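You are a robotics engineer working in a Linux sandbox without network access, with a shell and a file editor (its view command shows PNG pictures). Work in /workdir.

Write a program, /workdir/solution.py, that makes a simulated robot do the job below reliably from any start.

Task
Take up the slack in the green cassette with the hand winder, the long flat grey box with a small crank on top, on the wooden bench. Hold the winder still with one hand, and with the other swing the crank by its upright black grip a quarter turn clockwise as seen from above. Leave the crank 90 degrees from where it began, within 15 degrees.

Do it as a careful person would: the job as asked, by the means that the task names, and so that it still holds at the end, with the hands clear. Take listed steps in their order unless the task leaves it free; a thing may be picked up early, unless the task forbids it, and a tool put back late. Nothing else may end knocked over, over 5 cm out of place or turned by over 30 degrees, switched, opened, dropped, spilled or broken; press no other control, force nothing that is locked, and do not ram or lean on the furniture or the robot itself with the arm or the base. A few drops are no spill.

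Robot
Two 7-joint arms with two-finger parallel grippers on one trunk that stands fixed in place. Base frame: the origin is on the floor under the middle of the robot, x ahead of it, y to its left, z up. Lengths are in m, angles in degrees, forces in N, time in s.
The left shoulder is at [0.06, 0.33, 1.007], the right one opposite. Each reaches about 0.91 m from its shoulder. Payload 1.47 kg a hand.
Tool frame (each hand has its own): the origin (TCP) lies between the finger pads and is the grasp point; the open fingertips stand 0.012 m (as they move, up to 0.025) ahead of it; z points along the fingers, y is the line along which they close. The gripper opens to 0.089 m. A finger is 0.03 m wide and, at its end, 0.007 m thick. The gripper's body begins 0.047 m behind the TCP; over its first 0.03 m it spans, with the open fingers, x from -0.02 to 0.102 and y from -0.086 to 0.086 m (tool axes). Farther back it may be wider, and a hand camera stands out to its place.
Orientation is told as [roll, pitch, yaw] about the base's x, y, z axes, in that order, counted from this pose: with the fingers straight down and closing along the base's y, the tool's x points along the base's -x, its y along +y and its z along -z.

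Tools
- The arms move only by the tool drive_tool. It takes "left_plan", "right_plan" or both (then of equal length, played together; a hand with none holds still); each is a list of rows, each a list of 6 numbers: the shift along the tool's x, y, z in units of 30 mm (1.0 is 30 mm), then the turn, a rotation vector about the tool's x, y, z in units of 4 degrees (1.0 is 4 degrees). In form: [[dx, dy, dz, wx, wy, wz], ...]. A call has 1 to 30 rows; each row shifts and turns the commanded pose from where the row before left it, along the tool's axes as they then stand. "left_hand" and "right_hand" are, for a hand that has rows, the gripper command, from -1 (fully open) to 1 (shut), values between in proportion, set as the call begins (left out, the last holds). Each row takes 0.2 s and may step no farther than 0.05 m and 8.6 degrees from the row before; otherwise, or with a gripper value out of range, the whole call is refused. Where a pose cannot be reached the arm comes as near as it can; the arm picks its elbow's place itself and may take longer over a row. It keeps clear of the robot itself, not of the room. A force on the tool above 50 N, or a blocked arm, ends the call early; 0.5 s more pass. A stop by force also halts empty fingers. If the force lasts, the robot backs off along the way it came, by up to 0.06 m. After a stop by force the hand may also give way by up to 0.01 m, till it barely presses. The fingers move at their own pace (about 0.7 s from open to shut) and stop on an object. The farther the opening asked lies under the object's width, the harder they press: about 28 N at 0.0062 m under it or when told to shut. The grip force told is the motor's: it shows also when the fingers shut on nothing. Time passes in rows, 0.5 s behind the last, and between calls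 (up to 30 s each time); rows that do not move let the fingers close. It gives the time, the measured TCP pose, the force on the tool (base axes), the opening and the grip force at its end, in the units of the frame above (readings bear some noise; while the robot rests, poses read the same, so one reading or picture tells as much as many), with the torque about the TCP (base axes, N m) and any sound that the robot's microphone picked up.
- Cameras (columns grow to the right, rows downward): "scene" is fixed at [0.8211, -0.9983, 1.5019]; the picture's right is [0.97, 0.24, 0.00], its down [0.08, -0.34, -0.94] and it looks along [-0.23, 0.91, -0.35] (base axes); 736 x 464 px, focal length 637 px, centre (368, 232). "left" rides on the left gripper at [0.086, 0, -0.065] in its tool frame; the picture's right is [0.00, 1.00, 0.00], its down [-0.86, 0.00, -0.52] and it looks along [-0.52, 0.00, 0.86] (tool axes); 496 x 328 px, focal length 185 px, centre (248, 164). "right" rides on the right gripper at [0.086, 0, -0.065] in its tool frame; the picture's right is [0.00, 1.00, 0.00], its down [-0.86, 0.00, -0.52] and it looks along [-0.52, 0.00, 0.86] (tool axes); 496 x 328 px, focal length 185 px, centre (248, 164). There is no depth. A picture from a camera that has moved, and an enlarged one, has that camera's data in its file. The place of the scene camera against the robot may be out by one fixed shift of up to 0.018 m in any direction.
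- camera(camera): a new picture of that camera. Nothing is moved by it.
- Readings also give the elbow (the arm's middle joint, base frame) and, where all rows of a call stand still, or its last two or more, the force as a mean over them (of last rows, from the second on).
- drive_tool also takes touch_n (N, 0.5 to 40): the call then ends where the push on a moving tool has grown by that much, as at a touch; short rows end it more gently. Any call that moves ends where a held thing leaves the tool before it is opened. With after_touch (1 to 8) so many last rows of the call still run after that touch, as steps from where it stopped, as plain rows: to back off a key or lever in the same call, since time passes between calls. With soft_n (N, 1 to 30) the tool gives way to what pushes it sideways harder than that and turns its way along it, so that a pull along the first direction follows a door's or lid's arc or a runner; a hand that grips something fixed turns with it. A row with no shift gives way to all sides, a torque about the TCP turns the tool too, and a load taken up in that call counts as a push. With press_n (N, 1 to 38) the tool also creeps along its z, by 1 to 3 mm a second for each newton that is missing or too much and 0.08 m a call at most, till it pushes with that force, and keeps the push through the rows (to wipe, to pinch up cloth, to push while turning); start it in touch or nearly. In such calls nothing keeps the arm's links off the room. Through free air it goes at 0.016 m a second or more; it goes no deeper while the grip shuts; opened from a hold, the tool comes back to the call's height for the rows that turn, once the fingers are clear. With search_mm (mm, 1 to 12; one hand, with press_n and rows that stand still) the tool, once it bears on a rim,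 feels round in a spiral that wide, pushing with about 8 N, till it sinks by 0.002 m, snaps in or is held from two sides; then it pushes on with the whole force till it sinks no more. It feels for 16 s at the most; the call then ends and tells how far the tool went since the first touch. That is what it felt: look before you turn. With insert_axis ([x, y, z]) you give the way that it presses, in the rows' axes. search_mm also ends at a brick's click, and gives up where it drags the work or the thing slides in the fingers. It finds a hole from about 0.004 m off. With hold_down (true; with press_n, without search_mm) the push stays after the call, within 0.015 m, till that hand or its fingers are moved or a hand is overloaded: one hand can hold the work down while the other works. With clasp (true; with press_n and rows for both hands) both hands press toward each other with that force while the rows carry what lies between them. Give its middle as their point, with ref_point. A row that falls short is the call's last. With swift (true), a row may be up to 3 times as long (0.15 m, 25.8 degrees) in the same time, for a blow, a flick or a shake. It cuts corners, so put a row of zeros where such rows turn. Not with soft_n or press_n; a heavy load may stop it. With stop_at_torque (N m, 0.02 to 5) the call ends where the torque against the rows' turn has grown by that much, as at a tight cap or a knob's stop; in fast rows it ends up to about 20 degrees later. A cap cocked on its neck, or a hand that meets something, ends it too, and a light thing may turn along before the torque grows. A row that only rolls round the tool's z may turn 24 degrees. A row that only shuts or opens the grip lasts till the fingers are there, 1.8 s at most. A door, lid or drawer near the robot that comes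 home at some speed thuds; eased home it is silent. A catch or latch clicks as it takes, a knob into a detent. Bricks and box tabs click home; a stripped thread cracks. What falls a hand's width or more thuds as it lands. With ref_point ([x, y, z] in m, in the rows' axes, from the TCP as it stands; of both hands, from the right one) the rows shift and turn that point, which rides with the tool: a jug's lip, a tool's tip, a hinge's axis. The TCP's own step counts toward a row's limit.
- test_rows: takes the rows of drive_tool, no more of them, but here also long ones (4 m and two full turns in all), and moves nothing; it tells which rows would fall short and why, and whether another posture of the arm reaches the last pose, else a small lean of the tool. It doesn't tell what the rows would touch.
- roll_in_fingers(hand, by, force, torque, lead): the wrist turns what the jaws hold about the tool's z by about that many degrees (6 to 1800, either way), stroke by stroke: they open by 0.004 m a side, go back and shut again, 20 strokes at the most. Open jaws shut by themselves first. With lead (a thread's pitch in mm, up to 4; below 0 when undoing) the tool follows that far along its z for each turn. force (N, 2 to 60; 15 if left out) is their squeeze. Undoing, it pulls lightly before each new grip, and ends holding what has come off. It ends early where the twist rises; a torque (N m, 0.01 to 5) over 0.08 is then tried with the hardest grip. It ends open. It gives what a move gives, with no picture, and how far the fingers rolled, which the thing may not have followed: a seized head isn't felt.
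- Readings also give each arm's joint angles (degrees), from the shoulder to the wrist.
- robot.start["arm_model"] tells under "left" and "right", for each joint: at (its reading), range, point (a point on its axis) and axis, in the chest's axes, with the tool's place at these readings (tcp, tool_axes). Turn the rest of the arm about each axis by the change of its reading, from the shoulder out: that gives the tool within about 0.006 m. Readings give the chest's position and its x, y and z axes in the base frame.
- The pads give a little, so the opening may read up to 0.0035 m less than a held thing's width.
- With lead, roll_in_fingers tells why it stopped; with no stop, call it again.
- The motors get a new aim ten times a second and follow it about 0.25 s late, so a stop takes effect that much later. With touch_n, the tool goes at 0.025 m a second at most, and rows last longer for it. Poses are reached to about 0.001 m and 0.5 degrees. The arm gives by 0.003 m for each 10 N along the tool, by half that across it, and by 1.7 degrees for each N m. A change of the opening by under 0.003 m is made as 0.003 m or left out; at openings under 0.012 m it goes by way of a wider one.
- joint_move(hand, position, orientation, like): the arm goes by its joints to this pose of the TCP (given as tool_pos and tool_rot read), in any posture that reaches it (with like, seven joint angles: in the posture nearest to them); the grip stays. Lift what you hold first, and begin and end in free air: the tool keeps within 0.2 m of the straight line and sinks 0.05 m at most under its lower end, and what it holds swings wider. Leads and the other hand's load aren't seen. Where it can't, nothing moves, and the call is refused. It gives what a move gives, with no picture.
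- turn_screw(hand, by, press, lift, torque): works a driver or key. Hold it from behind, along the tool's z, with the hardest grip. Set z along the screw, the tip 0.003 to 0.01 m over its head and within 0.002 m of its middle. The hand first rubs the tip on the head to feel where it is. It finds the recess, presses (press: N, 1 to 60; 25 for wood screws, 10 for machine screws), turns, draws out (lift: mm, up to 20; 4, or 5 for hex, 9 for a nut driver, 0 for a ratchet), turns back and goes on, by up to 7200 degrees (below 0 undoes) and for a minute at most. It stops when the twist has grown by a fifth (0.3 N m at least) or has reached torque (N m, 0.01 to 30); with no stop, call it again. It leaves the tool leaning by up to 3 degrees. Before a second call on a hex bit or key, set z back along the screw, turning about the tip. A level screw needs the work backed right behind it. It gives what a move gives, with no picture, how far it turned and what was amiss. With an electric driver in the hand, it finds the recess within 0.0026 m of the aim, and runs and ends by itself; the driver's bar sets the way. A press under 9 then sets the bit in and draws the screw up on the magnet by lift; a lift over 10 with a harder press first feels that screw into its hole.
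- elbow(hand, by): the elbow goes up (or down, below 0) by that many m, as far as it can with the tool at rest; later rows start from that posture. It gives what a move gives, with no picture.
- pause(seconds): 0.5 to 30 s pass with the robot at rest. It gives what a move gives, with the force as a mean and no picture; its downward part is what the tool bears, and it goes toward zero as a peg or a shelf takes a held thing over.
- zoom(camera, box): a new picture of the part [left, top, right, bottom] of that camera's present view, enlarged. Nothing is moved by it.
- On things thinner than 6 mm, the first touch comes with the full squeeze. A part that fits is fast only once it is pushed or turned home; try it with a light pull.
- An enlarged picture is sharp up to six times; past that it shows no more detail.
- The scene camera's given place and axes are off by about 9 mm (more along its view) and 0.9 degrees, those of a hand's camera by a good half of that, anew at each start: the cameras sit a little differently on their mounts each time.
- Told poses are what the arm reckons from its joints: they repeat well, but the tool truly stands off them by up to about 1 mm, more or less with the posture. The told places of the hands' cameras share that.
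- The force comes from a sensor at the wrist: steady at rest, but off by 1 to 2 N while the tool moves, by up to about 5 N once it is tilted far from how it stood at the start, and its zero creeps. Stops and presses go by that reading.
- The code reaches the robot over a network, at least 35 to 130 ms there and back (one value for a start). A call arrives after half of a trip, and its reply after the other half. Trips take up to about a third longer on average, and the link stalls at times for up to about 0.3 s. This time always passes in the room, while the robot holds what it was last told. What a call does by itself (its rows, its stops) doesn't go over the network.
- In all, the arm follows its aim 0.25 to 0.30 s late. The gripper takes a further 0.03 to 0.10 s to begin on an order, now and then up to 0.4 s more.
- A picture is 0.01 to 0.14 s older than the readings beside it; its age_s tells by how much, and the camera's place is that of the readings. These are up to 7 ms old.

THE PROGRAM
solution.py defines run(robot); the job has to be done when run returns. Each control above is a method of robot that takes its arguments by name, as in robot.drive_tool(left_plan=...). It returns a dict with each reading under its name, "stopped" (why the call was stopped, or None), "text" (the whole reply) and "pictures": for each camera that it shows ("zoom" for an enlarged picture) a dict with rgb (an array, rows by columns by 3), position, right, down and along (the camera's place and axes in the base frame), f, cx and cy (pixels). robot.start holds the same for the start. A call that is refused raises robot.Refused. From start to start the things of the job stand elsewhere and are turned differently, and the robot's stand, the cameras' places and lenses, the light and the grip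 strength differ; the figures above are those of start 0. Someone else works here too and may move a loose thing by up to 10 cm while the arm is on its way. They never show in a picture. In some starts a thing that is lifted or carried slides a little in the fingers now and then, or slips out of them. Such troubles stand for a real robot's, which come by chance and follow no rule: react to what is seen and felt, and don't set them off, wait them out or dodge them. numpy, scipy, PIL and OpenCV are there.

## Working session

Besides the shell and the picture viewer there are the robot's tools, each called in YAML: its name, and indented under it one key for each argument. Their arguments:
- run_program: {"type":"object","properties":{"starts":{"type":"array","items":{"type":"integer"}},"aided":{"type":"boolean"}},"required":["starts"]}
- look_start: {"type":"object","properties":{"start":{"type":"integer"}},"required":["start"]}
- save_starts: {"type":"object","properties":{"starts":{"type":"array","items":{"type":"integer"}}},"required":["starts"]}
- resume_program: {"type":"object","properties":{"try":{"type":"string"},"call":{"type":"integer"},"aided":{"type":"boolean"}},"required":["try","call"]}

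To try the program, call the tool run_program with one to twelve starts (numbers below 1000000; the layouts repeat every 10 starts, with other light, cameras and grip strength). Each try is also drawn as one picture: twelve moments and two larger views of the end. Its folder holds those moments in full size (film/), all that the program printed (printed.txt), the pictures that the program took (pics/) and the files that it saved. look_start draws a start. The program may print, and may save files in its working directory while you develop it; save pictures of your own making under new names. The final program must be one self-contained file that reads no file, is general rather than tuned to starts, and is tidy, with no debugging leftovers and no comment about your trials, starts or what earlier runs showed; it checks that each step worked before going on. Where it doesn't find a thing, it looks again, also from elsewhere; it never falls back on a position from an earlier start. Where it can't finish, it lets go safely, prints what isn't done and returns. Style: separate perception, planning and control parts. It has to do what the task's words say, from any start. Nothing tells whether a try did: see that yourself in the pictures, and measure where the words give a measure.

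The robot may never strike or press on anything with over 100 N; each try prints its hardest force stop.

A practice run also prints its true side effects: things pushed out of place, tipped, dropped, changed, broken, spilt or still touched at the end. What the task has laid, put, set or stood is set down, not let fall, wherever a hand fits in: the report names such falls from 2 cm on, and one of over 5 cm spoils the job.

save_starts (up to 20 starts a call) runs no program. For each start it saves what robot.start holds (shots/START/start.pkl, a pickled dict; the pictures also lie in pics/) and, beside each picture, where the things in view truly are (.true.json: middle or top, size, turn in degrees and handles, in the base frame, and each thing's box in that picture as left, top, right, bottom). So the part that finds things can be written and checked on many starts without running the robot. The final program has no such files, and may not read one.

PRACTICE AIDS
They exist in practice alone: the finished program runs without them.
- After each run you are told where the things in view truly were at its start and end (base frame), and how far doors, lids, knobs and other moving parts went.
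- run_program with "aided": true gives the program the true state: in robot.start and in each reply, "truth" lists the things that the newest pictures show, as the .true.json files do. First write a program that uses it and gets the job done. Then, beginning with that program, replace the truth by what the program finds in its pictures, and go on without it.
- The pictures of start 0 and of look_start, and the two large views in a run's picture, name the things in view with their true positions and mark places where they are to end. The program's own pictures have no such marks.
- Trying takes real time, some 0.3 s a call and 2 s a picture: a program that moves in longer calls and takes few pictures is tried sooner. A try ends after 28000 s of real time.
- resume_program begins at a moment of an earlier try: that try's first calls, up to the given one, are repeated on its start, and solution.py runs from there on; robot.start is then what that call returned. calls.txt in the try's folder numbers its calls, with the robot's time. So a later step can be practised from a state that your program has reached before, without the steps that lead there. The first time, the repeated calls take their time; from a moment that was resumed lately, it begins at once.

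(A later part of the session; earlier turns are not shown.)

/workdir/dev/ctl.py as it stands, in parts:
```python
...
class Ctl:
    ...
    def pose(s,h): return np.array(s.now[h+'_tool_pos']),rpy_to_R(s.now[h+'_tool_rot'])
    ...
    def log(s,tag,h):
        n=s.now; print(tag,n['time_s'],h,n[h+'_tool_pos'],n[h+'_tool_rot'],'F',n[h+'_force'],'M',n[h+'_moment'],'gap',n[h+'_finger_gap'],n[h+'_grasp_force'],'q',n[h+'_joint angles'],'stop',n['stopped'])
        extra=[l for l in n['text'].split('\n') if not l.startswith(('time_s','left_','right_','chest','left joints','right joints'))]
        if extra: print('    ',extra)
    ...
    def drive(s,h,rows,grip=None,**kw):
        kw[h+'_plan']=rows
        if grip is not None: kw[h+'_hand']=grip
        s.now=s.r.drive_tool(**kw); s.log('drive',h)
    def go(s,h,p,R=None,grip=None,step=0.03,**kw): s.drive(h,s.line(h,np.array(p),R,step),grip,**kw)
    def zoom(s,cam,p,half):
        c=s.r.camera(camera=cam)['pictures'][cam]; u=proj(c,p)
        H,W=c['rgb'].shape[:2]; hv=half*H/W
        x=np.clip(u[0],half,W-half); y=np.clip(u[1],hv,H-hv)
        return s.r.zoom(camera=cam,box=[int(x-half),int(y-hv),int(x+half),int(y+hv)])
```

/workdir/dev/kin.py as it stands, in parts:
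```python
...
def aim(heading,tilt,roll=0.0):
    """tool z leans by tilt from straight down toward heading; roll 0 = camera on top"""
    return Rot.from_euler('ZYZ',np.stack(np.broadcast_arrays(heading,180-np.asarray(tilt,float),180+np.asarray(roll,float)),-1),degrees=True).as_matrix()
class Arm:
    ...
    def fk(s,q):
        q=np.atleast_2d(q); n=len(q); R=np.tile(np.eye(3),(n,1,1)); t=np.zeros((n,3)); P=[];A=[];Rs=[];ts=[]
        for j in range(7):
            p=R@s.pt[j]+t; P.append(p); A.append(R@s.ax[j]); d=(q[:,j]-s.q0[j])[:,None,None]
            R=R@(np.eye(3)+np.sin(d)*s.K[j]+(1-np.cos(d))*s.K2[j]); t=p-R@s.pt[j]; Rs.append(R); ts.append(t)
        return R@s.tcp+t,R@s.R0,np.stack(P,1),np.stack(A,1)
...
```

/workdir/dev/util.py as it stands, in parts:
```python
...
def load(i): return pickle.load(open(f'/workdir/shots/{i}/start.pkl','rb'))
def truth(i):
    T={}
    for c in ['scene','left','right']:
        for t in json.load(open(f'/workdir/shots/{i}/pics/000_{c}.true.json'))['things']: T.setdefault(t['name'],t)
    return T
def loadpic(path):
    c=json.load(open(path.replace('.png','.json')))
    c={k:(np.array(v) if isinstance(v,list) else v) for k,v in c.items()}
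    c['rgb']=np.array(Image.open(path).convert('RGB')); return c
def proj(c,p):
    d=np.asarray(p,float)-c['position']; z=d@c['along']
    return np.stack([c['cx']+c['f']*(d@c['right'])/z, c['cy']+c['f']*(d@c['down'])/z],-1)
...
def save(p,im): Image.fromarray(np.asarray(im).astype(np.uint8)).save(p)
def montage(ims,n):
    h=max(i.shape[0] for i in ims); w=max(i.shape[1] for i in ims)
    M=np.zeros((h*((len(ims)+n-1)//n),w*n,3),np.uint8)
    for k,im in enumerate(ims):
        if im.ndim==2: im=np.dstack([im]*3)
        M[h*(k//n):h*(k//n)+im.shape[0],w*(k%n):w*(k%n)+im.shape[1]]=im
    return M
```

View /tmp/a.png

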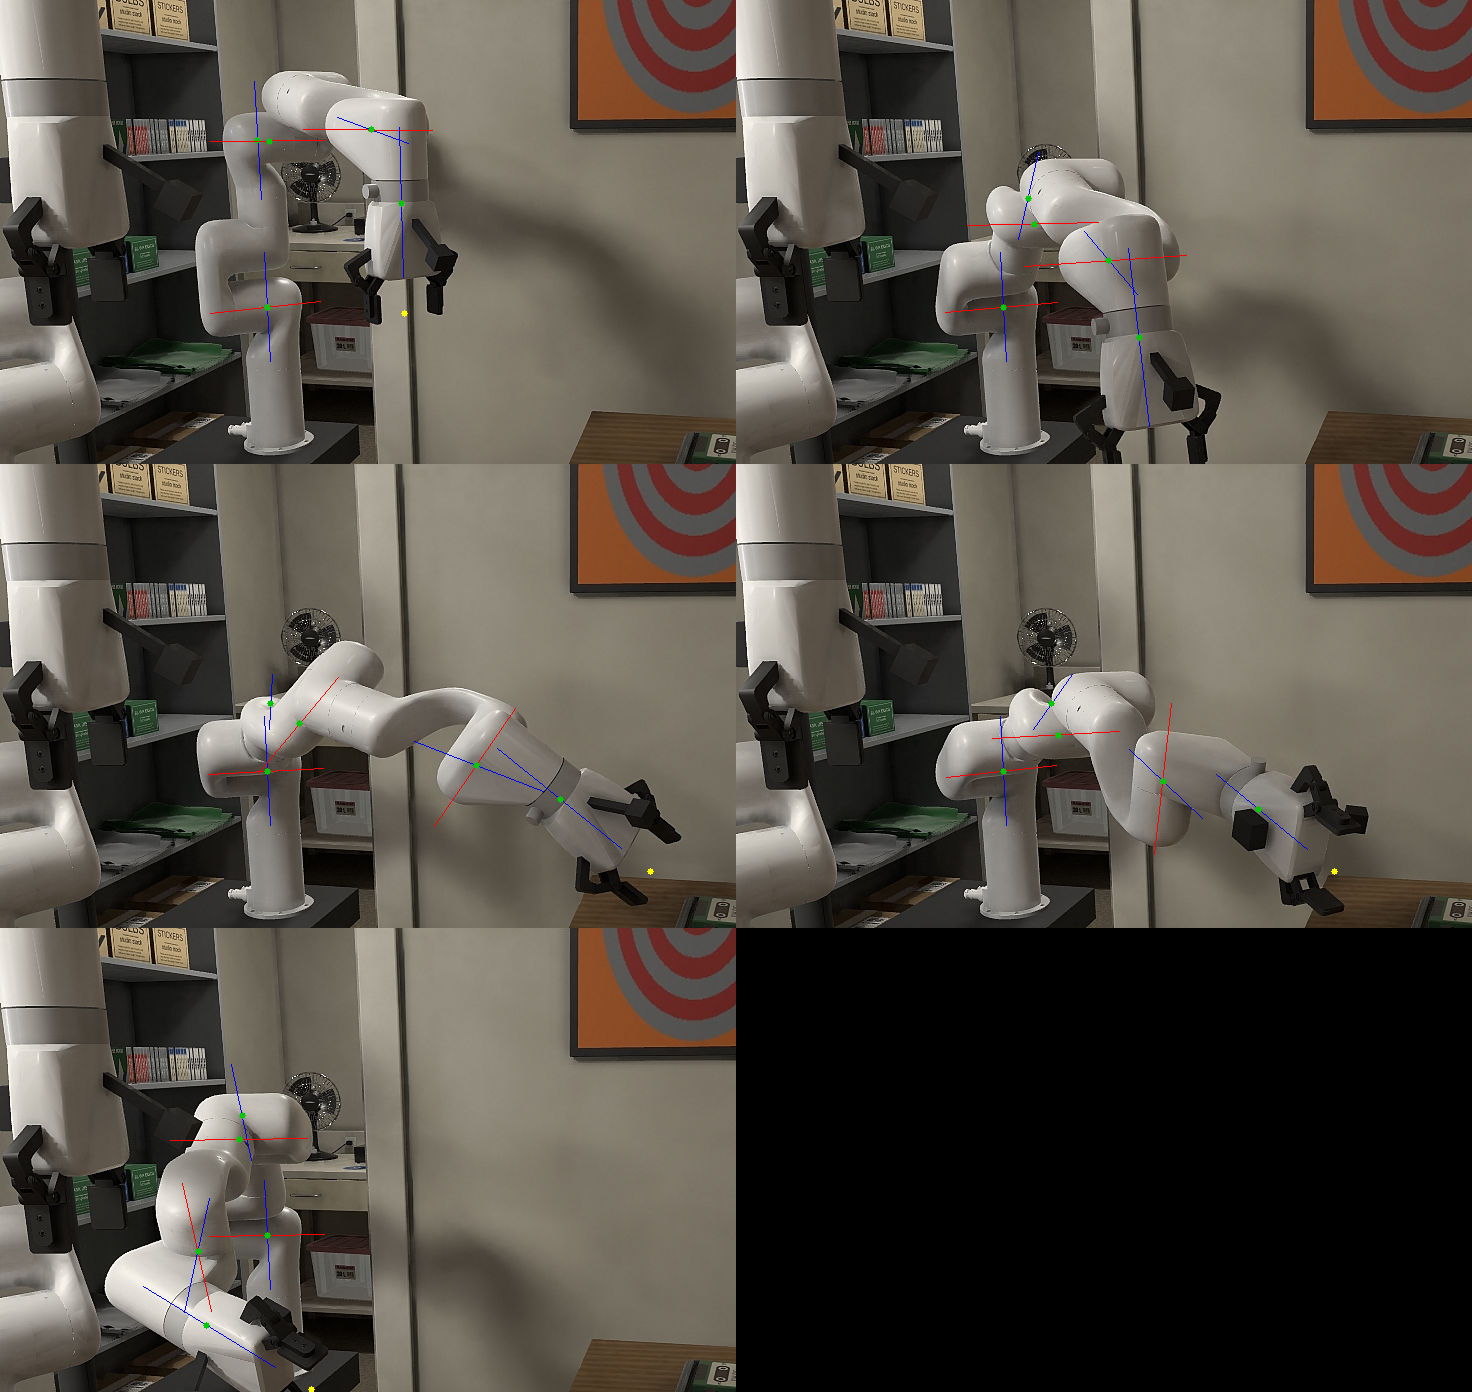

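```bash
cd /workdir/dev; cat > balls.py <<'EOF'
import numpy as np
# link (joints before it), x, outward, z, radius: arm stretched straight up, from the shoulder
LINK=np.array([
 (2,0,-0.075,0.0,0.062),(2,0,-0.075,0.10,0.062),(2,0,0,0.12,0.058),(2,0,0,0.19,0.052),
 (3,0.025,0,0.245,0.055),(3,0.0525,-0.015,0.293,0.058),
 (4,0.0525,0.07,0.293,0.058),(4,0.015,0.075,0.33,0.055),(4,-0.025,0.07,0.365,0.055),(4,-0.025,0,0.365,0.055),(4,-0.025,0.01,0.43,0.052),
 (5,-0.025,0,0.49,0.05),(5,-0.025,0,0.54,0.048),(5,-0.025,0.05,0.575,0.045),(5,-0.025,0.055,0.6355,0.05),
 (6,-0.025,-0.015,0.6355,0.05),(6,-0.101,0,0.625,0.052),(6,-0.06,-0.015,0.665,0.045),(6,-0.101,0,0.68,0.045)])
def hand(gap):
    h=gap/2; reach=0.0245-0.0125*(gap/0.089)**3
    B=[(0,0,-0.155,0.045),(0,0.02,-0.12,0.04),(0,-0.02,-0.12,0.04),(0,0.033,-0.085,0.032),(0,-0.033,-0.085,0.032),(0,0,-0.08,0.032),
       (-0.045,0,-0.095,0.025),(-0.045,0,-0.115,0.025),(0.086,0,-0.068,0.022),(0.06,0,-0.098,0.014)]
    for s in (1,-1):
        B+=[(0,s*(0.047+0.5*h),-0.062,0.018),(0,s*(h+0.02),reach-0.056,0.019),(0,s*(h+0.008),reach-0.035,0.016),(0,s*(h+0.004),reach-0.013,0.016)]
    return np.array(B)
def world(a,q,gap,side):
    q=np.atleast_2d(q); n=len(q)
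    def frames(q):
        R=np.tile(np.eye(3),(len(q),1,1)); t=np.zeros((len(q),3)); out=[]
        for j in range(7):
            p=R@a.pt[j]+t; d=(q[:,j]-a.q0[j])[:,None,None]
            R=R@(np.eye(3)+np.sin(d)*a.K[j]+(1-np.cos(d))*a.K2[j]); t=p-R@a.pt[j]; out.append((R,t))
        return out
    F0=frames(np.zeros((1,7))); F=frames(q); C=[]
    for k,x,y,z,r in LINK:
        k=int(k)-1; c=F0[k][0][0].T@(a.pt[1]+[x,side*y,z]-F0[k][1][0]); C.append(F[k][0]@c+F[k][1])
    p,R,_,_=a.fk(q); H=hand(gap)
    return np.concatenate([np.stack(C,1),p[:,None]+H[:,:3]@R.transpose(0,2,1)],1),np.r_[LINK[:,4],H[:,3]]
EOF
cat > ov.py <<'EOF'
from util import *; from kin import *; import balls
st,out=pickle.load(open('../runs/006_start5/arm.pkl','rb'))
a=Arm(st,'left'); ims=[]
def draw(z,a,q,gap,side,off=0):
    im=z['rgb'].copy(); C,r=balls.world(a,np.radians(q),gap,side); C=C[0]+off
    for c,rr in zip(C,r):
        d=(c-z['position'])@z['along']
        if d>0.05: cv2.circle(im,tuple(proj(z,c).astype(int)),int(rr*z['f']/d),(255,0,0),1)
    return im
for k in (0,1,3,5,6):
    q,c,z=out[k]; ims.append(draw(z,a,q,0.089,1,np.array([0,0,0.0])))
a=Arm(load(12),'right')
for n,q,g in (('021',[33.4, 28.6, 0.2, 86.7, -5.8, 40.3, 12.2],0.089),('026',[88.0, 34.8, -62.8, 142.0, -11.8, -46.0, 38.0],0.089),('029',[71.9, 15.3, -39.0, 142.6, 6.5, -38.6, 97.7],0)):
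    ims.append(draw(loadpic(f'../runs/004_start12/pics/{n}_zoom.png'),a,q,g,-1))
save('/tmp/a.png',montage(ims,2))
a=Arm(load(9),'left')
for q in ([10.2, 6.0, 4.8, 124.5, 32.9, -0.5, -33.1],[3.0, 12.4, 13.6, 120.9, 42.0, -3.9, -43.5],[7.1, 12.5, 10.7, 121.0, 40.3, -5.1, -40.8],[6.1, 13.5, 14.4, 121.5, 42.3, -8.4, -42.7],load(9)['left_joint angles']):
    C,r=balls.world(a,np.radians(q),0,1); k=np.argmax(C[0,:,1]+r); print(k,C[0,k],C[0,k,1]+r[k])
EOF
python3 ov.py
```

```text
6 [0.15879883 0.37865142 1.2924685 ] 0.4366514195683805
6 [0.19171109 0.3788671  1.27882319] 0.43686709672664
6 [0.19293686 0.37294332 1.27922677] 0.43094331804146596
6 [0.19996747 0.37010438 1.27611862] 0.4281043846110572
6 [0.09669554 0.44040038 1.28998886] 0.49840037762620537
```

View /tmp/a.png

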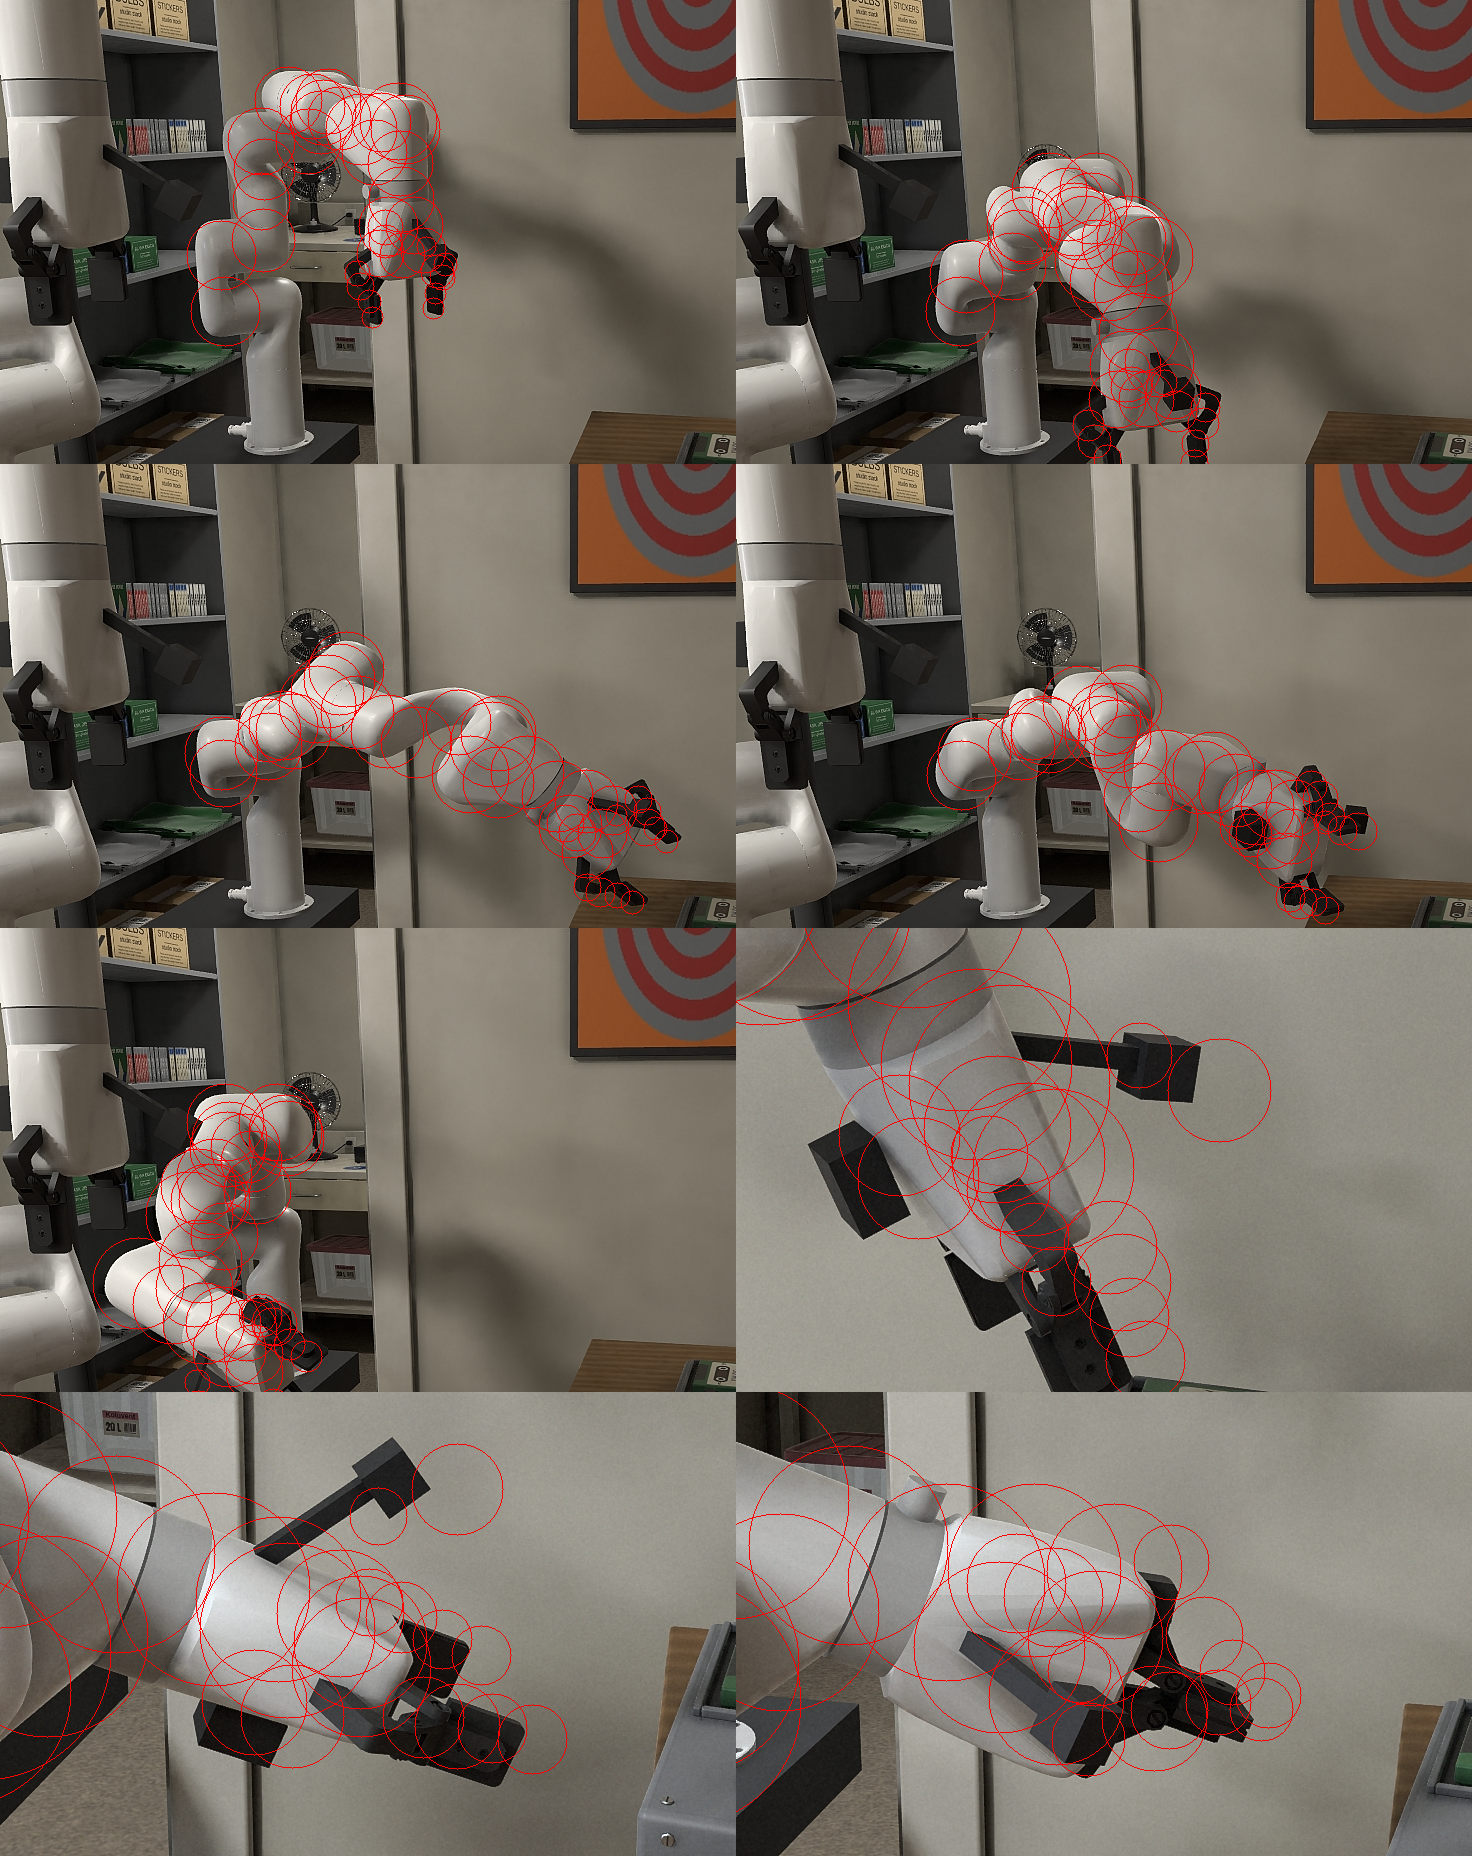

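```bash
cd /workdir/dev; cat >> kin.py <<'EOF'
def ik6(s,pos,R,seed,iters=40):
    pos=np.atleast_2d(pos); n=len(pos); R=np.broadcast_to(R,(n,3,3)); q=np.array(np.broadcast_to(seed,(n,7)))
    lo=s.lim[:,0].copy(); lo[3]=np.radians(30)
    for it in range(iters):
        p,Rc,P,A=s.fk(q)
        e=np.concatenate([pos-p,0.25*Rot.from_matrix(R@Rc.transpose(0,2,1)).as_rotvec()],1)
        J=np.concatenate([np.cross(A,p[:,None]-P),0.25*A],2); J[:,2]=0
        H=J@J.transpose(0,2,1)+np.eye(7)*(1e-6+0.3*(e**2).sum(1))[:,None,None]
        dq=np.linalg.solve(H,J@e[...,None])[...,0]
        dq/=np.maximum(1,np.abs(dq).max(1)/0.3)[:,None]
        q=np.clip(q+dq,lo,s.lim[:,1])
    return q,np.linalg.norm(e,axis=1)
EOF
cat > t1.py <<'EOF'
from util import *; from kin import *; import balls
np.set_printoptions(precision=3,suppress=True,linewidth=170)
def rz(a): return Rot.from_euler('z',a,degrees=True).as_matrix()
st=load(9); a=Arm(st,'left'); T=truth(9)
w=np.array(T['hand winder']['centre']); w[2]=0.885; yaw=T['hand winder']['yaw']
hp=w+rz(yaw)@[-0.05,-0.0435,0.006]
def wall(C,r):
    d=np.stack([0.185-C[...,0],0.425-C[...,1]],-1); return (np.linalg.norm(np.maximum(d,0),axis=-1)+np.minimum(d.max(-1),0)-r)
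for hd in (0,-10,-20):
  for tilt in (20,30,40):
    for q3 in (0,-30,-50):
        R=aim(hd,tilt); p=hp-R@[-0.015,0,0.0245]
        q,e=ik6(a,p,R,np.radians([10-q3*.6,40,q3,70,0,50,0])); C,r=balls.world(a,q,0,1); d=wall(C,r)[0]
        print(hd,tilt,q3,np.degrees(q[0]).round(),e.round(4),d.min().round(3),d.argmin())
R=aim(-10,30); p=hp-R@[-0.015,0,0.0245]+[-0.03,0,0.08]
q,e=ik6(a,p,R,np.radians([40,40,-50,70,0,50,0]));print(np.degrees(q))
qs=a.q0+(q[0]-a.q0)*np.linspace(0,1,21)[:,None]; C,r=balls.world(a,qs,0.089,1); print(wall(C,r).min(1))
EOF
python3 t1.py
```

```text
0 20 0 [11. 32.  0. 88. -6. 41. 15.] [0.] 0.006 6
0 20 -30 [ 35.  35. -30.  88.  19.  42.   0.] [0.] 0.066 6
0 20 -50 [ 48.  43. -50.  86.  38.  47. -10.] [0.] 0.113 2
0 30 0 [ 11.  27.   0. 101. -14.  23.  22.] [0.] 0.002 6
0 30 -30 [ 38.  30. -30. 101.  18.  24.   1.] [0.] 0.065 6
0 30 -50 [ 54.  38. -50.  99.  42.  30. -14.] [0.] 0.117 2
0 40 0 [  8.  25.   0. 109. -38.   9.  44.] [0.] -0.007 6
0 40 -30 [ 40.  28. -30. 110.  19.   6.   0.] [0.] 0.067 6
0 40 -50 [ 59.  38. -50. 106.  56.  14. -26.] [0.] 0.122 2
-10 20 0 [10. 31.  0. 89. -0. 40.  0.] [0.] 0.004 6
-10 20 -30 [ 34.  35. -30.  88.  24.  43. -14.] [0.] 0.063 6
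-10 20 -50 [ 47.  43. -50.  86.  43.  49. -23.] [0.] 0.111 2
-10 30 0 [ 10.  26.   0. 102.  -0.  22.   1.] [0.] -0.0 6
-10 30 -30 [ 37.  30. -30. 100.  30.  25. -20.] [0.] 0.062 6
-10 30 -50 [ 52.  38. -50.  98.  51.  32. -32.] [0.] 0.115 2
-10 40 0 [ 10.  24.   0. 112.  -2.   4.   2.] [0.] -0.002 6
-10 40 -30 [ 41.  29. -30. 108.  51.  10. -38.] [0.] 0.07 6
-10 40 -50 [ 57.  37. -50. 105.  71.  20. -49.] [0.] 0.119 2
-20 20 0 [ 10.  32.   0.  88.   5.  41. -14.] [0.] 0.001 6
-20 20 -30 [ 33.  35. -30.  87.  29.  44. -28.] [0.] 0.06 6
-20 20 -50 [ 46.  43. -50.  85.  47.  51. -36.] [0.] 0.11 6
-20 30 0 [ 10.  27.   0. 101.  13.  23. -21.] [0.] -0.002 6
-20 30 -30 [ 36.  30. -30.  99.  40.  29. -38.] [0.] 0.058 6
-20 30 -50 [ 50.  38. -50.  97.  57.  37. -47.] [0.] 0.109 6
-20 40 0 [ 12.  25.   0. 109.  37.   8. -42.] [0.] 0.004 6
-20 40 -30 [ 39.  29. -30. 105.  64.  18. -60.] [0.] 0.063 6
-20 40 -50 [ 54.  36. -50. 104.  77.  27. -65.] [0.] 0.107 16
[[ 55.179  22.8   -50.    102.637  29.39   34.496 -18.198]]
[-0.002 -0.01  -0.014 -0.016 -0.013 -0.008 -0.007 -0.004  0.001  0.006  0.012  0.018  0.021  0.026  0.031  0.036  0.042  0.048  0.054  0.06   0.067]
```

```bash
cd /workdir; cat > solution.py <<'EOF'
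import sys; sys.path.insert(0,'/workdir/dev')
from ctl import *
import balls
def rz(a): return Rot.from_euler('z',a,degrees=True).as_matrix()
def wall(C,r):
    d=np.stack([0.185-C[...,0],0.425-C[...,1]],-1); return (np.linalg.norm(np.maximum(d,0),axis=-1)+np.minimum(d.max(-1),0)-r)
def run(robot):
    c=Ctl(robot); T={t['name']:t for t in robot.start['truth']}
    w=np.array(T['hand winder']['centre']); w[2]=0.885; yaw=T['hand winder']['yaw']
    piv=np.array(T['winder crank']['pivot']); g=np.array(T['winder crank']['handles'][0])
    def jq(h,q):
        p,R,_,_=c.arm[h].fk(q); c.jm(h,p[0],R[0],q)
    def jm(h,p,R,seed):
        q,e=ik6(c.arm[h],p,R,np.radians(seed)); print(np.degrees(q),e); c.jm(h,p,R,q[0])
    def tr():
        for t in c.now['truth']:
            if t['name']=='hand winder': print('   W',t['centre'],t['yaw'],t['tilt'])
            if t['name']=='winder crank': print('   K',t['handles'],t['now'])
    hp=w+rz(yaw)@[-0.06,-0.0445,0.006]
    Rl=aim(-5,40); pl=hp-Rl@[-0.015,0,0.0245]
    Rr=aim(28,45); pr=np.r_[g[:2],0.934]-Rr[:,2]*0.005
    jm('right',pr+[-0.08,-0.08,0.1],Rr,[20,30,0,80,0,30,0])
    q=c.q('left').copy(); q[1]=np.radians(-5); q[2]=np.radians(-15); jq('left',q)
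    jm('left',pl+[-0.03,0,0.08],Rl,[40,30,-35,100,20,20,0])
    c.go('left',pl+[0,0,0.02],Rl,grip=1)
    c.zoom('left',hp,100)
    c.go('left',pl+[0,0,-0.02],Rl,step=0.004,touch_n=3)
    print('contact', c.pose('left')[0]+Rl@[-0.015,0,0.0245],hp)
    c.drive('left',[[0]*6]*6,press_n=15,insert_axis=[float(x) for x in Rl.T@[0,0,-1]],hold_down=True)
    c.zoom('left',hp,100); tr()
    c.go('right',pr-Rr[:,2]*0.05,Rr,grip=0.0); c.log('   ','left')
    c.zoom('right',g,100)
    c.go('right',pr,Rr,step=0.01,touch_n=4); c.log('   ','left')
    c.zoom('right',g,100)
    c.drive('right',[[0]*6]*5,grip=0.68); c.log('   ','left'); tr()
    c.zoom('right',g,100)
    r0=np.r_[(g-piv)[:2],0]
    for a in range(10,91,10):
        c.go('right',pr+rz(-a)@r0-r0,Rr,step=0.004); c.log('   ','left'); tr()
    c.zoom('scene',w,160)
    c.drive('right',[[0]*6]*4,grip=0.2); tr()
    c.go('right',c.pose('right')[0]-Rr[:,2]*0.04+[0,0,0.03]); tr()
    c.go('left',c.pose('left')[0]+[-0.02,0,0.06]); tr()
    c.zoom('right',g,100)
EOF
```

```text
(no output)
```

run_program:
  starts: [9]
  aided: true

```text
start 9: the program ran to its end; ended at 39 s after 35 calls; force stops 0; side effects: none; picture: runs/007_start9/film.png
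truly, at the start (base frame, m): hand winder middle [0.787, 0.171, 0.87], turned -75.0 degrees; winder crank middle [0.814, 0.073, 0.908], turned to -0.0 degrees (shut 0.0, open 360.0)
truly, at the end (base frame, m): hand winder middle [0.792, 0.176, 0.87], turned -73.0 degrees; winder crank middle [0.793, 0.095, 0.908], turned to 93.8 degrees (shut 0.0, open 360.0); old mix cassette middle [0.778, 0.224, 0.891], turned -73.0 degrees; master cassette middle [0.73, -0.13, 0.856], turned -88.0 degrees; deck stop button middle [1.0, 0.088, 0.923], slid to -0.0 (shut 0.0, open 0.003); deck forward button middle [1.0, 0.126, 0.923], slid to -0.0 (shut 0.0, open 0.003); deck rewind button middle [1.0, 0.164, 0.923], slid to -0.0 (shut 0.0, open 0.003); deck play button middle [1.0, 0.202, 0.923], slid to -0.0 (shut 0.0, open 0.003); deck record button middle [1.0, 0.24, 0.923], slid to -0.0 (shut 0.0, open 0.003); deck power switch middle [1.035, 0.042, 0.926], slid to 0.0 (shut 0.0, open 0.014); cassette deck middle [1.07, 0.13, 0.893], turned -90.0 degrees; blank cassette middle [0.74, -0.26, 0.856], turned -88.0 degrees; deck lid middle [1.105, 0.175, 0.94], turned to -0.0 degrees (shut 0.0, open 100.0)
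truly, parts that move: winder crank turns from 0 (shut) to 360 (open) degrees: -0 at the start, -0 to 93.8 on the way, 93.8 at the end; deck stop button slides from 0 (shut) to 3 (open) mm: -0 at the start, -0 to -0 on the way, -0 at the end; tape bench first drawer slides from 0 (shut) to 360 (open) mm: 0 at the start, 0 to 0 on the way, 0 at the end; deck forward button slides from 0 (shut) to 3 (open) mm: -0 at the start, -0 to -0 on the way, -0 at the end; deck rewind button slides from 0 (shut) to 3 (open) mm: -0 at the start, -0 to -0 on the way, -0 at the end; deck level knob turns from 0 (shut) to 270 (open) degrees: 135 at the start, 135 to 135 on the way, 135 at the end; deck play button slides from 0 (shut) to 3 (open) mm: -0 at the start, -0 to -0 on the way, -0 at the end; deck record button slides from 0 (shut) to 3 (open) mm: -0 at the start, -0 to -0 on the way, -0 at the end
 [30.9, 26.1, -20.2, 111.8, 24.3, 3.3, -12.8] stop None
   W [0.791, 0.176, 0.87] -74.0 0
   K [[0.792, 0.068, 0.924]] 50.4
drive 30.4 right [0.7769, 0.0681, 0.9376] [-0.2, 45.0, -151.9] F [-2.1, -3.0, 3.0] M [-0.21, -0.22, -0.41] gap 0.0156 16.0 q [31.8, 49.1, -3.7, 70.4, 5.1, 15.5, -2.0] stop None
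    30.4 left [0.728, 0.2211, 0.9186] [-0.3, 41.0, 175.1] F [-0.3, 5.1, 14.0] M [-0.02, -0.01, -0.07] gap 0.0 22.1 q [30.9, 26.1, -20.2, 111.8, 24.3, 3.3, -12.8] stop None
   W [0.792, 0.176, 0.87] -73.0 0
   K [[0.787, 0.074, 0.924]] 63.7
drive 31.5 right [0.7741, 0.0702, 0.9377] [-0.4, 45.2, -152.1] F [0.4, -2.4, 3.1] M [-0.08, -0.26, -0.46] gap 0.0156 16.6 q [32.2, 48.7, -4.0, 71.2, 5.1, 15.0, -1.5] stop None
    31.5 left [0.7279, 0.2211, 0.9186] [-0.3, 41.0, 175.0] F [-0.3, 5.0, 14.0] M [-0.01, 0.03, -0.1] gap 0.0 22.3 q [30.8, 26.1, -20.1, 111.8, 24.3, 3.3, -12.9] stop None
   W [0.792, 0.176, 0.87] -74.0 0
   K [[0.785, 0.076, 0.924]] 68.1
drive 32.6 right [0.7695, 0.0763, 0.9375] [0.2, 44.7, -152.1] F [-2.2, -3.3, 4.2] M [-0.18, -0.13, -0.44] gap 0.0159 17.6 q [34.0, 48.7, -5.7, 71.1, 4.5, 15.7, 0.3] stop None
    32.6 left [0.7278, 0.2211, 0.9186] [-0.3, 41.0, 175.0] F [0.0, 4.8, 13.4] M [0.0, 0.02, -0.08] gap 0.0 21.7 q [30.8, 26.1, -20.1, 111.8, 24.3, 3.3, -12.9] stop None
   W [0.792, 0.176, 0.87] -74.0 0
   K [[0.78, 0.082, 0.924]] 79.6
drive 33.8 right [0.7662, 0.0847, 0.9375] [-0.3, 44.9, -152.0] F [-4.1, -1.5, 3.7] M [-0.19, -0.19, -0.32] gap 0.0156 16.4 q [34.4, 49.0, -5.4, 70.7, 4.5, 15.6, 0.5] stop None
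    33.8 left [0.728, 0.2211, 0.9186] [-0.3, 41.1, 175.1] F [0.3, 4.9, 13.9] M [-0.03, 0.02, -0.09] gap 0.0 22.2 q [30.9, 26.1, -20.2, 111.7, 24.3, 3.2, -12.8] stop None
   W [0.792, 0.176, 0.87] -73.0 0
   K [[0.778, 0.091, 0.924]] 93.8
drive 35.7 right [0.7664, 0.0849, 0.9368] [-0.3, 44.9, -151.9] F [-3.9, 0.4, 2.0] M [-0.13, -0.2, -0.26] gap 0.0351 0.0 q [34.3, 49.1, -5.3, 70.6, 4.5, 15.5, 0.4] stop None
   W [0.792, 0.176, 0.87] -73.0 0
   K [[0.778, 0.091, 0.924]] 93.8
drive 37.8 right [0.7421, 0.0715, 0.9942] [-0.3, 44.9, -151.9] F [-3.8, 0.5, 2.0] M [-0.13, -0.19, -0.25] gap 0.0351 0.1 q [35.2, 38.8, -6.0, 78.6, 3.9, 17.9, 0.6] stop None
   W [0.792, 0.176, 0.87] -73.0 0
   K [[0.778, 0.091, 0.924]] 93.8
drive 39.0 left [0.705, 0.218, 0.9636] [-0.1, 40.1, 174.6] F [0.0, 1.1, 0.5] M [-0.13, 0.04, -0.1] gap 0.0 23.1 q [39.1, 18.4, -29.0, 115.2, 17.9, 9.1, -7.4] stop None
   W [0.792, 0.176, 0.87] -73.0 0
   K [[0.778, 0.091, 0.924]] 93.8
```

```bash
cd /workdir; d=$(ls -d runs/* | tail -1); sed -e 's/stop None//' $d/printed.txt | cut -c1-260 | head -70; cd dev; python3 -c "
from util import *; import glob
fs=sorted(glob.glob('../$d/pics/*zoom.png'))
save('/tmp/a.png',montage([loadpic(f)['rgb'][:400,:600] for f in fs],3))"
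```

```text
[[ 24.3096  25.4673   0.      92.0977   8.6264  17.6812 -10.8369]] [0.]
jm 3.4 right [0.7348, -0.0249, 1.0378] [0.3, 45.0, -152.0] F [-3.7, 0.2, 2.0] M [-0.11, -0.18, -0.23] gap 0.0888 0.0 q [24.6, 25.4, -0.3, 92.1, 8.0, 17.6, -10.2] 
jm 5.4 left [0.3433, 0.0918, 1.1819] [13.4, 6.4, -6.7] F [-0.2, -0.2, 0.2] M [0.01, -0.03, -0.02] gap 0.0888 0.0 q [64.7, -5.3, -18.0, 85.3, -8.5, 113.1, -142.9] 
[[ 44.6546  13.44   -35.     115.8444  10.4367  13.4661  -1.1123]] [0.]
jm 9.9 left [0.694, 0.218, 0.9996] [0.1, 40.2, 175.1] F [0.1, 0.6, 0.6] M [-0.07, 0.07, -0.05] gap 0.0888 0.0 q [45.8, 13.5, -36.1, 116.0, 11.4, 13.1, -1.8] 
drive 11.1 left [0.7241, 0.2182, 0.9394] [0.1, 39.7, 175.2] F [0.1, 0.8, 0.9] M [-0.09, 0.09, -0.09] gap 0.0 22.8 q [34.5, 23.8, -24.5, 111.2, 22.1, 8.1, -10.4] 
drive 13.4 left [0.7244, 0.2173, 0.9188] [0.0, 39.7, 175.1] F [0.3, 1.3, 1.6] M [-0.09, 0.08, -0.07] gap 0.0 22.9 q [32.3, 25.7, -21.6, 111.6, 23.7, 5.4, -11.8] stop stopped in row 7 (left hand): the force on the tool changed by as much as was asked; the comma
     ["stopped in row 7 (left hand): the force on the tool changed by as much as was asked; the commanded pose now lies on the row's line, as far along as the tool got"]
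contact [0.7286 0.2169 0.8904] [0.7285 0.2174 0.891 ]
drive 15.3 left [0.7254, 0.2172, 0.9185] [0.2, 40.5, 175.2] F [-4.5, 1.9, 14.5] M [-0.08, 0.13, -0.12] gap 0.0 21.9 q [31.4, 25.9, -20.5, 111.8, 24.2, 4.1, -12.4] 
   W [0.788, 0.171, 0.87] -75.0 0
   K [[0.819, 0.057, 0.924]] -0.0
drive 17.0 right [0.7839, 0.0383, 0.9729] [0.4, 44.9, -151.8] F [-4.1, -0.2, 2.4] M [-0.08, -0.21, -0.19] gap 0.0441 0.0 q [28.9, 44.8, -2.7, 71.7, 5.6, 18.6, -4.8] 
    17.0 left [0.7255, 0.2171, 0.9185] [-0.2, 40.7, 174.5] F [-4.5, 1.7, 14.5] M [-0.03, 0.13, -0.07] gap 0.0 22.4 q [31.0, 25.8, -20.1, 111.9, 24.2, 3.7, -13.0] 
drive 19.9 right [0.8146, 0.0549, 0.9376] [-0.3, 45.0, -152.3] F [-3.8, 0.4, 2.1] M [-0.12, -0.2, -0.24] gap 0.0441 0.1 q [28.2, 57.0, -2.1, 56.4, 5.6, 21.7, -4.4] 
    19.9 left [0.7255, 0.2171, 0.9185] [-0.2, 40.7, 174.5] F [-4.8, 2.0, 14.6] M [-0.04, 0.16, -0.08] gap 0.0 21.9 q [31.1, 25.8, -20.1, 111.9, 24.2, 3.7, -12.9] 
drive 22.4 right [0.8149, 0.0544, 0.9377] [-0.1, 45.1, -152.3] F [-3.1, -2.0, 2.9] M [-0.1, -0.17, -0.27] gap 0.0156 17.7 q [28.4, 56.9, -2.4, 56.7, 5.5, 21.5, -4.1] 
    22.4 left [0.7262, 0.2173, 0.9186] [-0.2, 40.7, 174.5] F [-3.8, 2.0, 14.2] M [-0.06, 0.14, -0.06] gap 0.0 22.7 q [30.9, 25.9, -20.0, 111.8, 24.2, 3.7, -13.0] 
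   W [0.789, 0.171, 0.87] -75.0 0
   K [[0.819, 0.057, 0.924]] 1.5
drive 23.9 right [0.81, 0.0532, 0.9375] [0.2, 45.3, -152.1] F [0.7, -1.7, 2.3] M [-0.1, -0.34, -0.4] gap 0.0156 18.8 q [28.6, 55.2, -2.5, 59.7, 5.5, 19.9, -4.2] 
    23.9 left [0.7262, 0.2173, 0.9186] [-0.2, 40.7, 174.5] F [-4.2, 2.1, 14.1] M [-0.06, 0.13, -0.08] gap 0.0 22.1 q [30.9, 25.8, -19.9, 111.8, 24.2, 3.7, -13.0] 
   W [0.789, 0.171, 0.87] -75.0 0
   K [[0.816, 0.056, 0.924]] 7.0
drive 25.8 right [0.8023, 0.0516, 0.9377] [0.0, 44.8, -152.1] F [-0.5, -4.8, 2.9] M [-0.18, -0.18, -0.41] gap 0.0159 16.9 q [28.7, 53.1, -2.4, 63.1, 5.5, 19.0, -4.3] 
    25.8 left [0.7257, 0.2173, 0.9186] [-0.3, 40.6, 174.4] F [-5.1, 2.2, 14.7] M [-0.05, 0.18, -0.12] gap 0.0 21.6 q [30.9, 25.8, -20.0, 111.9, 24.2, 3.8, -13.1] 
   W [0.788, 0.171, 0.87] -75.0 0
   K [[0.809, 0.055, 0.924]] 14.5
drive 27.0 right [0.7945, 0.0544, 0.9378] [0.2, 44.8, -151.9] F [-3.2, -6.1, 3.8] M [-0.26, -0.21, -0.33] gap 0.0156 17.1 q [29.6, 51.6, -2.9, 65.9, 5.3, 17.8, -3.7] 
    27.0 left [0.7264, 0.2189, 0.9187] [-0.4, 40.8, 174.6] F [-2.1, 3.6, 13.6] M [-0.05, 0.07, -0.05] gap 0.0 22.1 q [31.0, 25.9, -20.2, 111.8, 24.2, 3.6, -12.9] 
   W [0.789, 0.173, 0.87] -75.0 0
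   K [[0.802, 0.059, 0.924]] 27.6
drive 28.1 right [0.7895, 0.0559, 0.9376] [0.0, 45.0, -152.1] F [-1.8, -7.1, 3.7] M [-0.2, -0.24, -0.46] gap 0.0156 16.1 q [30.1, 50.5, -3.1, 68.0, 5.3, 16.6, -3.3] 
    28.1 left [0.7267, 0.2192, 0.9187] [-0.1, 40.9, 174.9] F [-3.1, 3.0, 14.7] M [-0.03, 0.07, -0.11] gap 0.0 22.4 q [30.6, 25.9, -19.8, 111.8, 24.4, 3.5, -13.1] 
   W [0.79, 0.173, 0.87] -75.0 0
   K [[0.798, 0.061, 0.924]] 35.5
drive 29.3 right [0.7821, 0.0621, 0.9377] [0.0, 45.1, -152.0] F [-3.1, -6.6, 3.4] M [-0.21, -0.24, -0.47] gap 0.0159 16.9 q [31.1, 49.6, -3.6, 69.6, 5.2, 15.8, -2.4] 
    29.3 left [0.7276, 0.221, 0.9186] [-0.3, 41.0, 175.1] F [-1.5, 5.1, 14.4] M [0.0, 0.03, -0.06] gap 0.0 22.5 q [30.9, 26.1, -20.2, 111.8, 24.3, 3.3, -12.8] 
   W [0.791, 0.176, 0.87] -74.0 0
   K [[0.792, 0.068, 0.924]] 50.4
drive 30.4 right [0.7769, 0.0681, 0.9376] [-0.2, 45.0, -151.9] F [-2.1, -3.0, 3.0] M [-0.21, -0.22, -0.41] gap 0.0156 16.0 q [31.8, 49.1, -3.7, 70.4, 5.1, 15.5, -2.0] 
    30.4 left [0.728, 0.2211, 0.9186] [-0.3, 41.0, 175.1] F [-0.3, 5.1, 14.0] M [-0.02, -0.01, -0.07] gap 0.0 22.1 q [30.9, 26.1, -20.2, 111.8, 24.3, 3.3, -12.8] 
   W [0.792, 0.176, 0.87] -73.0 0
   K [[0.787, 0.074, 0.924]] 63.7
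drive 31.5 right [0.7741, 0.0702, 0.9377] [-0.4, 45.2, -152.1] F [0.4, -2.4, 3.1] M [-0.08, -0.26, -0.46] gap 0.0156 16.6 q [32.2, 48.7, -4.0, 71.2, 5.1, 15.0, -1.5] 
    31.5 left [0.7279, 0.2211, 0.9186] [-0.3, 41.0, 175.0] F [-0.3, 5.0, 14.0] M [-0.01, 0.03, -0.1] gap 0.0 22.3 q [30.8, 26.1, -20.1, 111.8, 24.3, 3.3, -12.9] 
   W [0.792, 0.176, 0.87] -74.0 0
   K [[0.785, 0.076, 0.924]] 68.1
drive 32.6 right [0.7695, 0.0763, 0.9375] [0.2, 44.7, -152.1] F [-2.2, -3.3, 4.2] M [-0.18, -0.13, -0.44] gap 0.0159 17.6 q [34.0, 48.7, -5.7, 71.1, 4.5, 15.7, 0.3] 
    32.6 left [0.7278, 0.2211, 0.9186] [-0.3, 41.0, 175.0] F [0.0, 4.8, 13.4] M [0.0, 0.02, -0.08] gap 0.0 21.7 q [30.8, 26.1, -20.1, 111.8, 24.3, 3.3, -12.9] 
   W [0.792, 0.176, 0.87] -74.0 0
   K [[0.78, 0.082, 0.924]] 79.6
drive 33.8 right [0.7662, 0.0847, 0.9375] [-0.3, 44.9, -152.0] F [-4.1, -1.5, 3.7] M [-0.19, -0.19, -0.32] gap 0.0156 16.4 q [34.4, 49.0, -5.4, 70.7, 4.5, 15.6, 0.5] 
    33.8 left [0.728, 0.2211, 0.9186] [-0.3, 41.1, 175.1] F [0.3, 4.9, 13.9] M [-0.03, 0.02, -0.09] gap 0.0 22.2 q [30.9, 26.1, -20.2, 111.7, 24.3, 3.2, -12.8] 
   W [0.792, 0.176, 0.87] -73.0 0
   K [[0.778, 0.091, 0.924]] 93.8
drive 35.7 right [0.7664, 0.0849, 0.9368] [-0.3, 44.9, -151.9] F [-3.9, 0.4, 2.0] M [-0.13, -0.2, -0.26] gap 0.0351 0.0 q [34.3, 49.1, -5.3, 70.6, 4.5, 15.5, 0.4] 
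   W [0.792, 0.176, 0.87] -73.0 0
   K [[0.778, 0.091, 0.924]] 93.8
drive 37.8 right [0.7421, 0.0715, 0.9942] [-0.3, 44.9, -151.9] F [-3.8, 0.5, 2.0] M [-0.13, -0.19, -0.25] gap 0.0351 0.1 q [35.2, 38.8, -6.0, 78.6, 3.9, 17.9, 0.6] 
   W [0.792, 0.176, 0.87] -73.0 0
   K [[0.778, 0.091, 0.924]] 93.8
drive 39.0 left [0.705, 0.218, 0.9636] [-0.1, 40.1, 174.6] F [0.0, 1.1, 0.5] M [-0.13, 0.04, -0.1] gap 0.0 23.1 q [39.1, 18.4, -29.0, 115.2, 17.9, 9.1, -7.4] 
   W [0.792, 0.176, 0.87] -73.0 0
   K [[0.778, 0.091, 0.924]] 93.8
```

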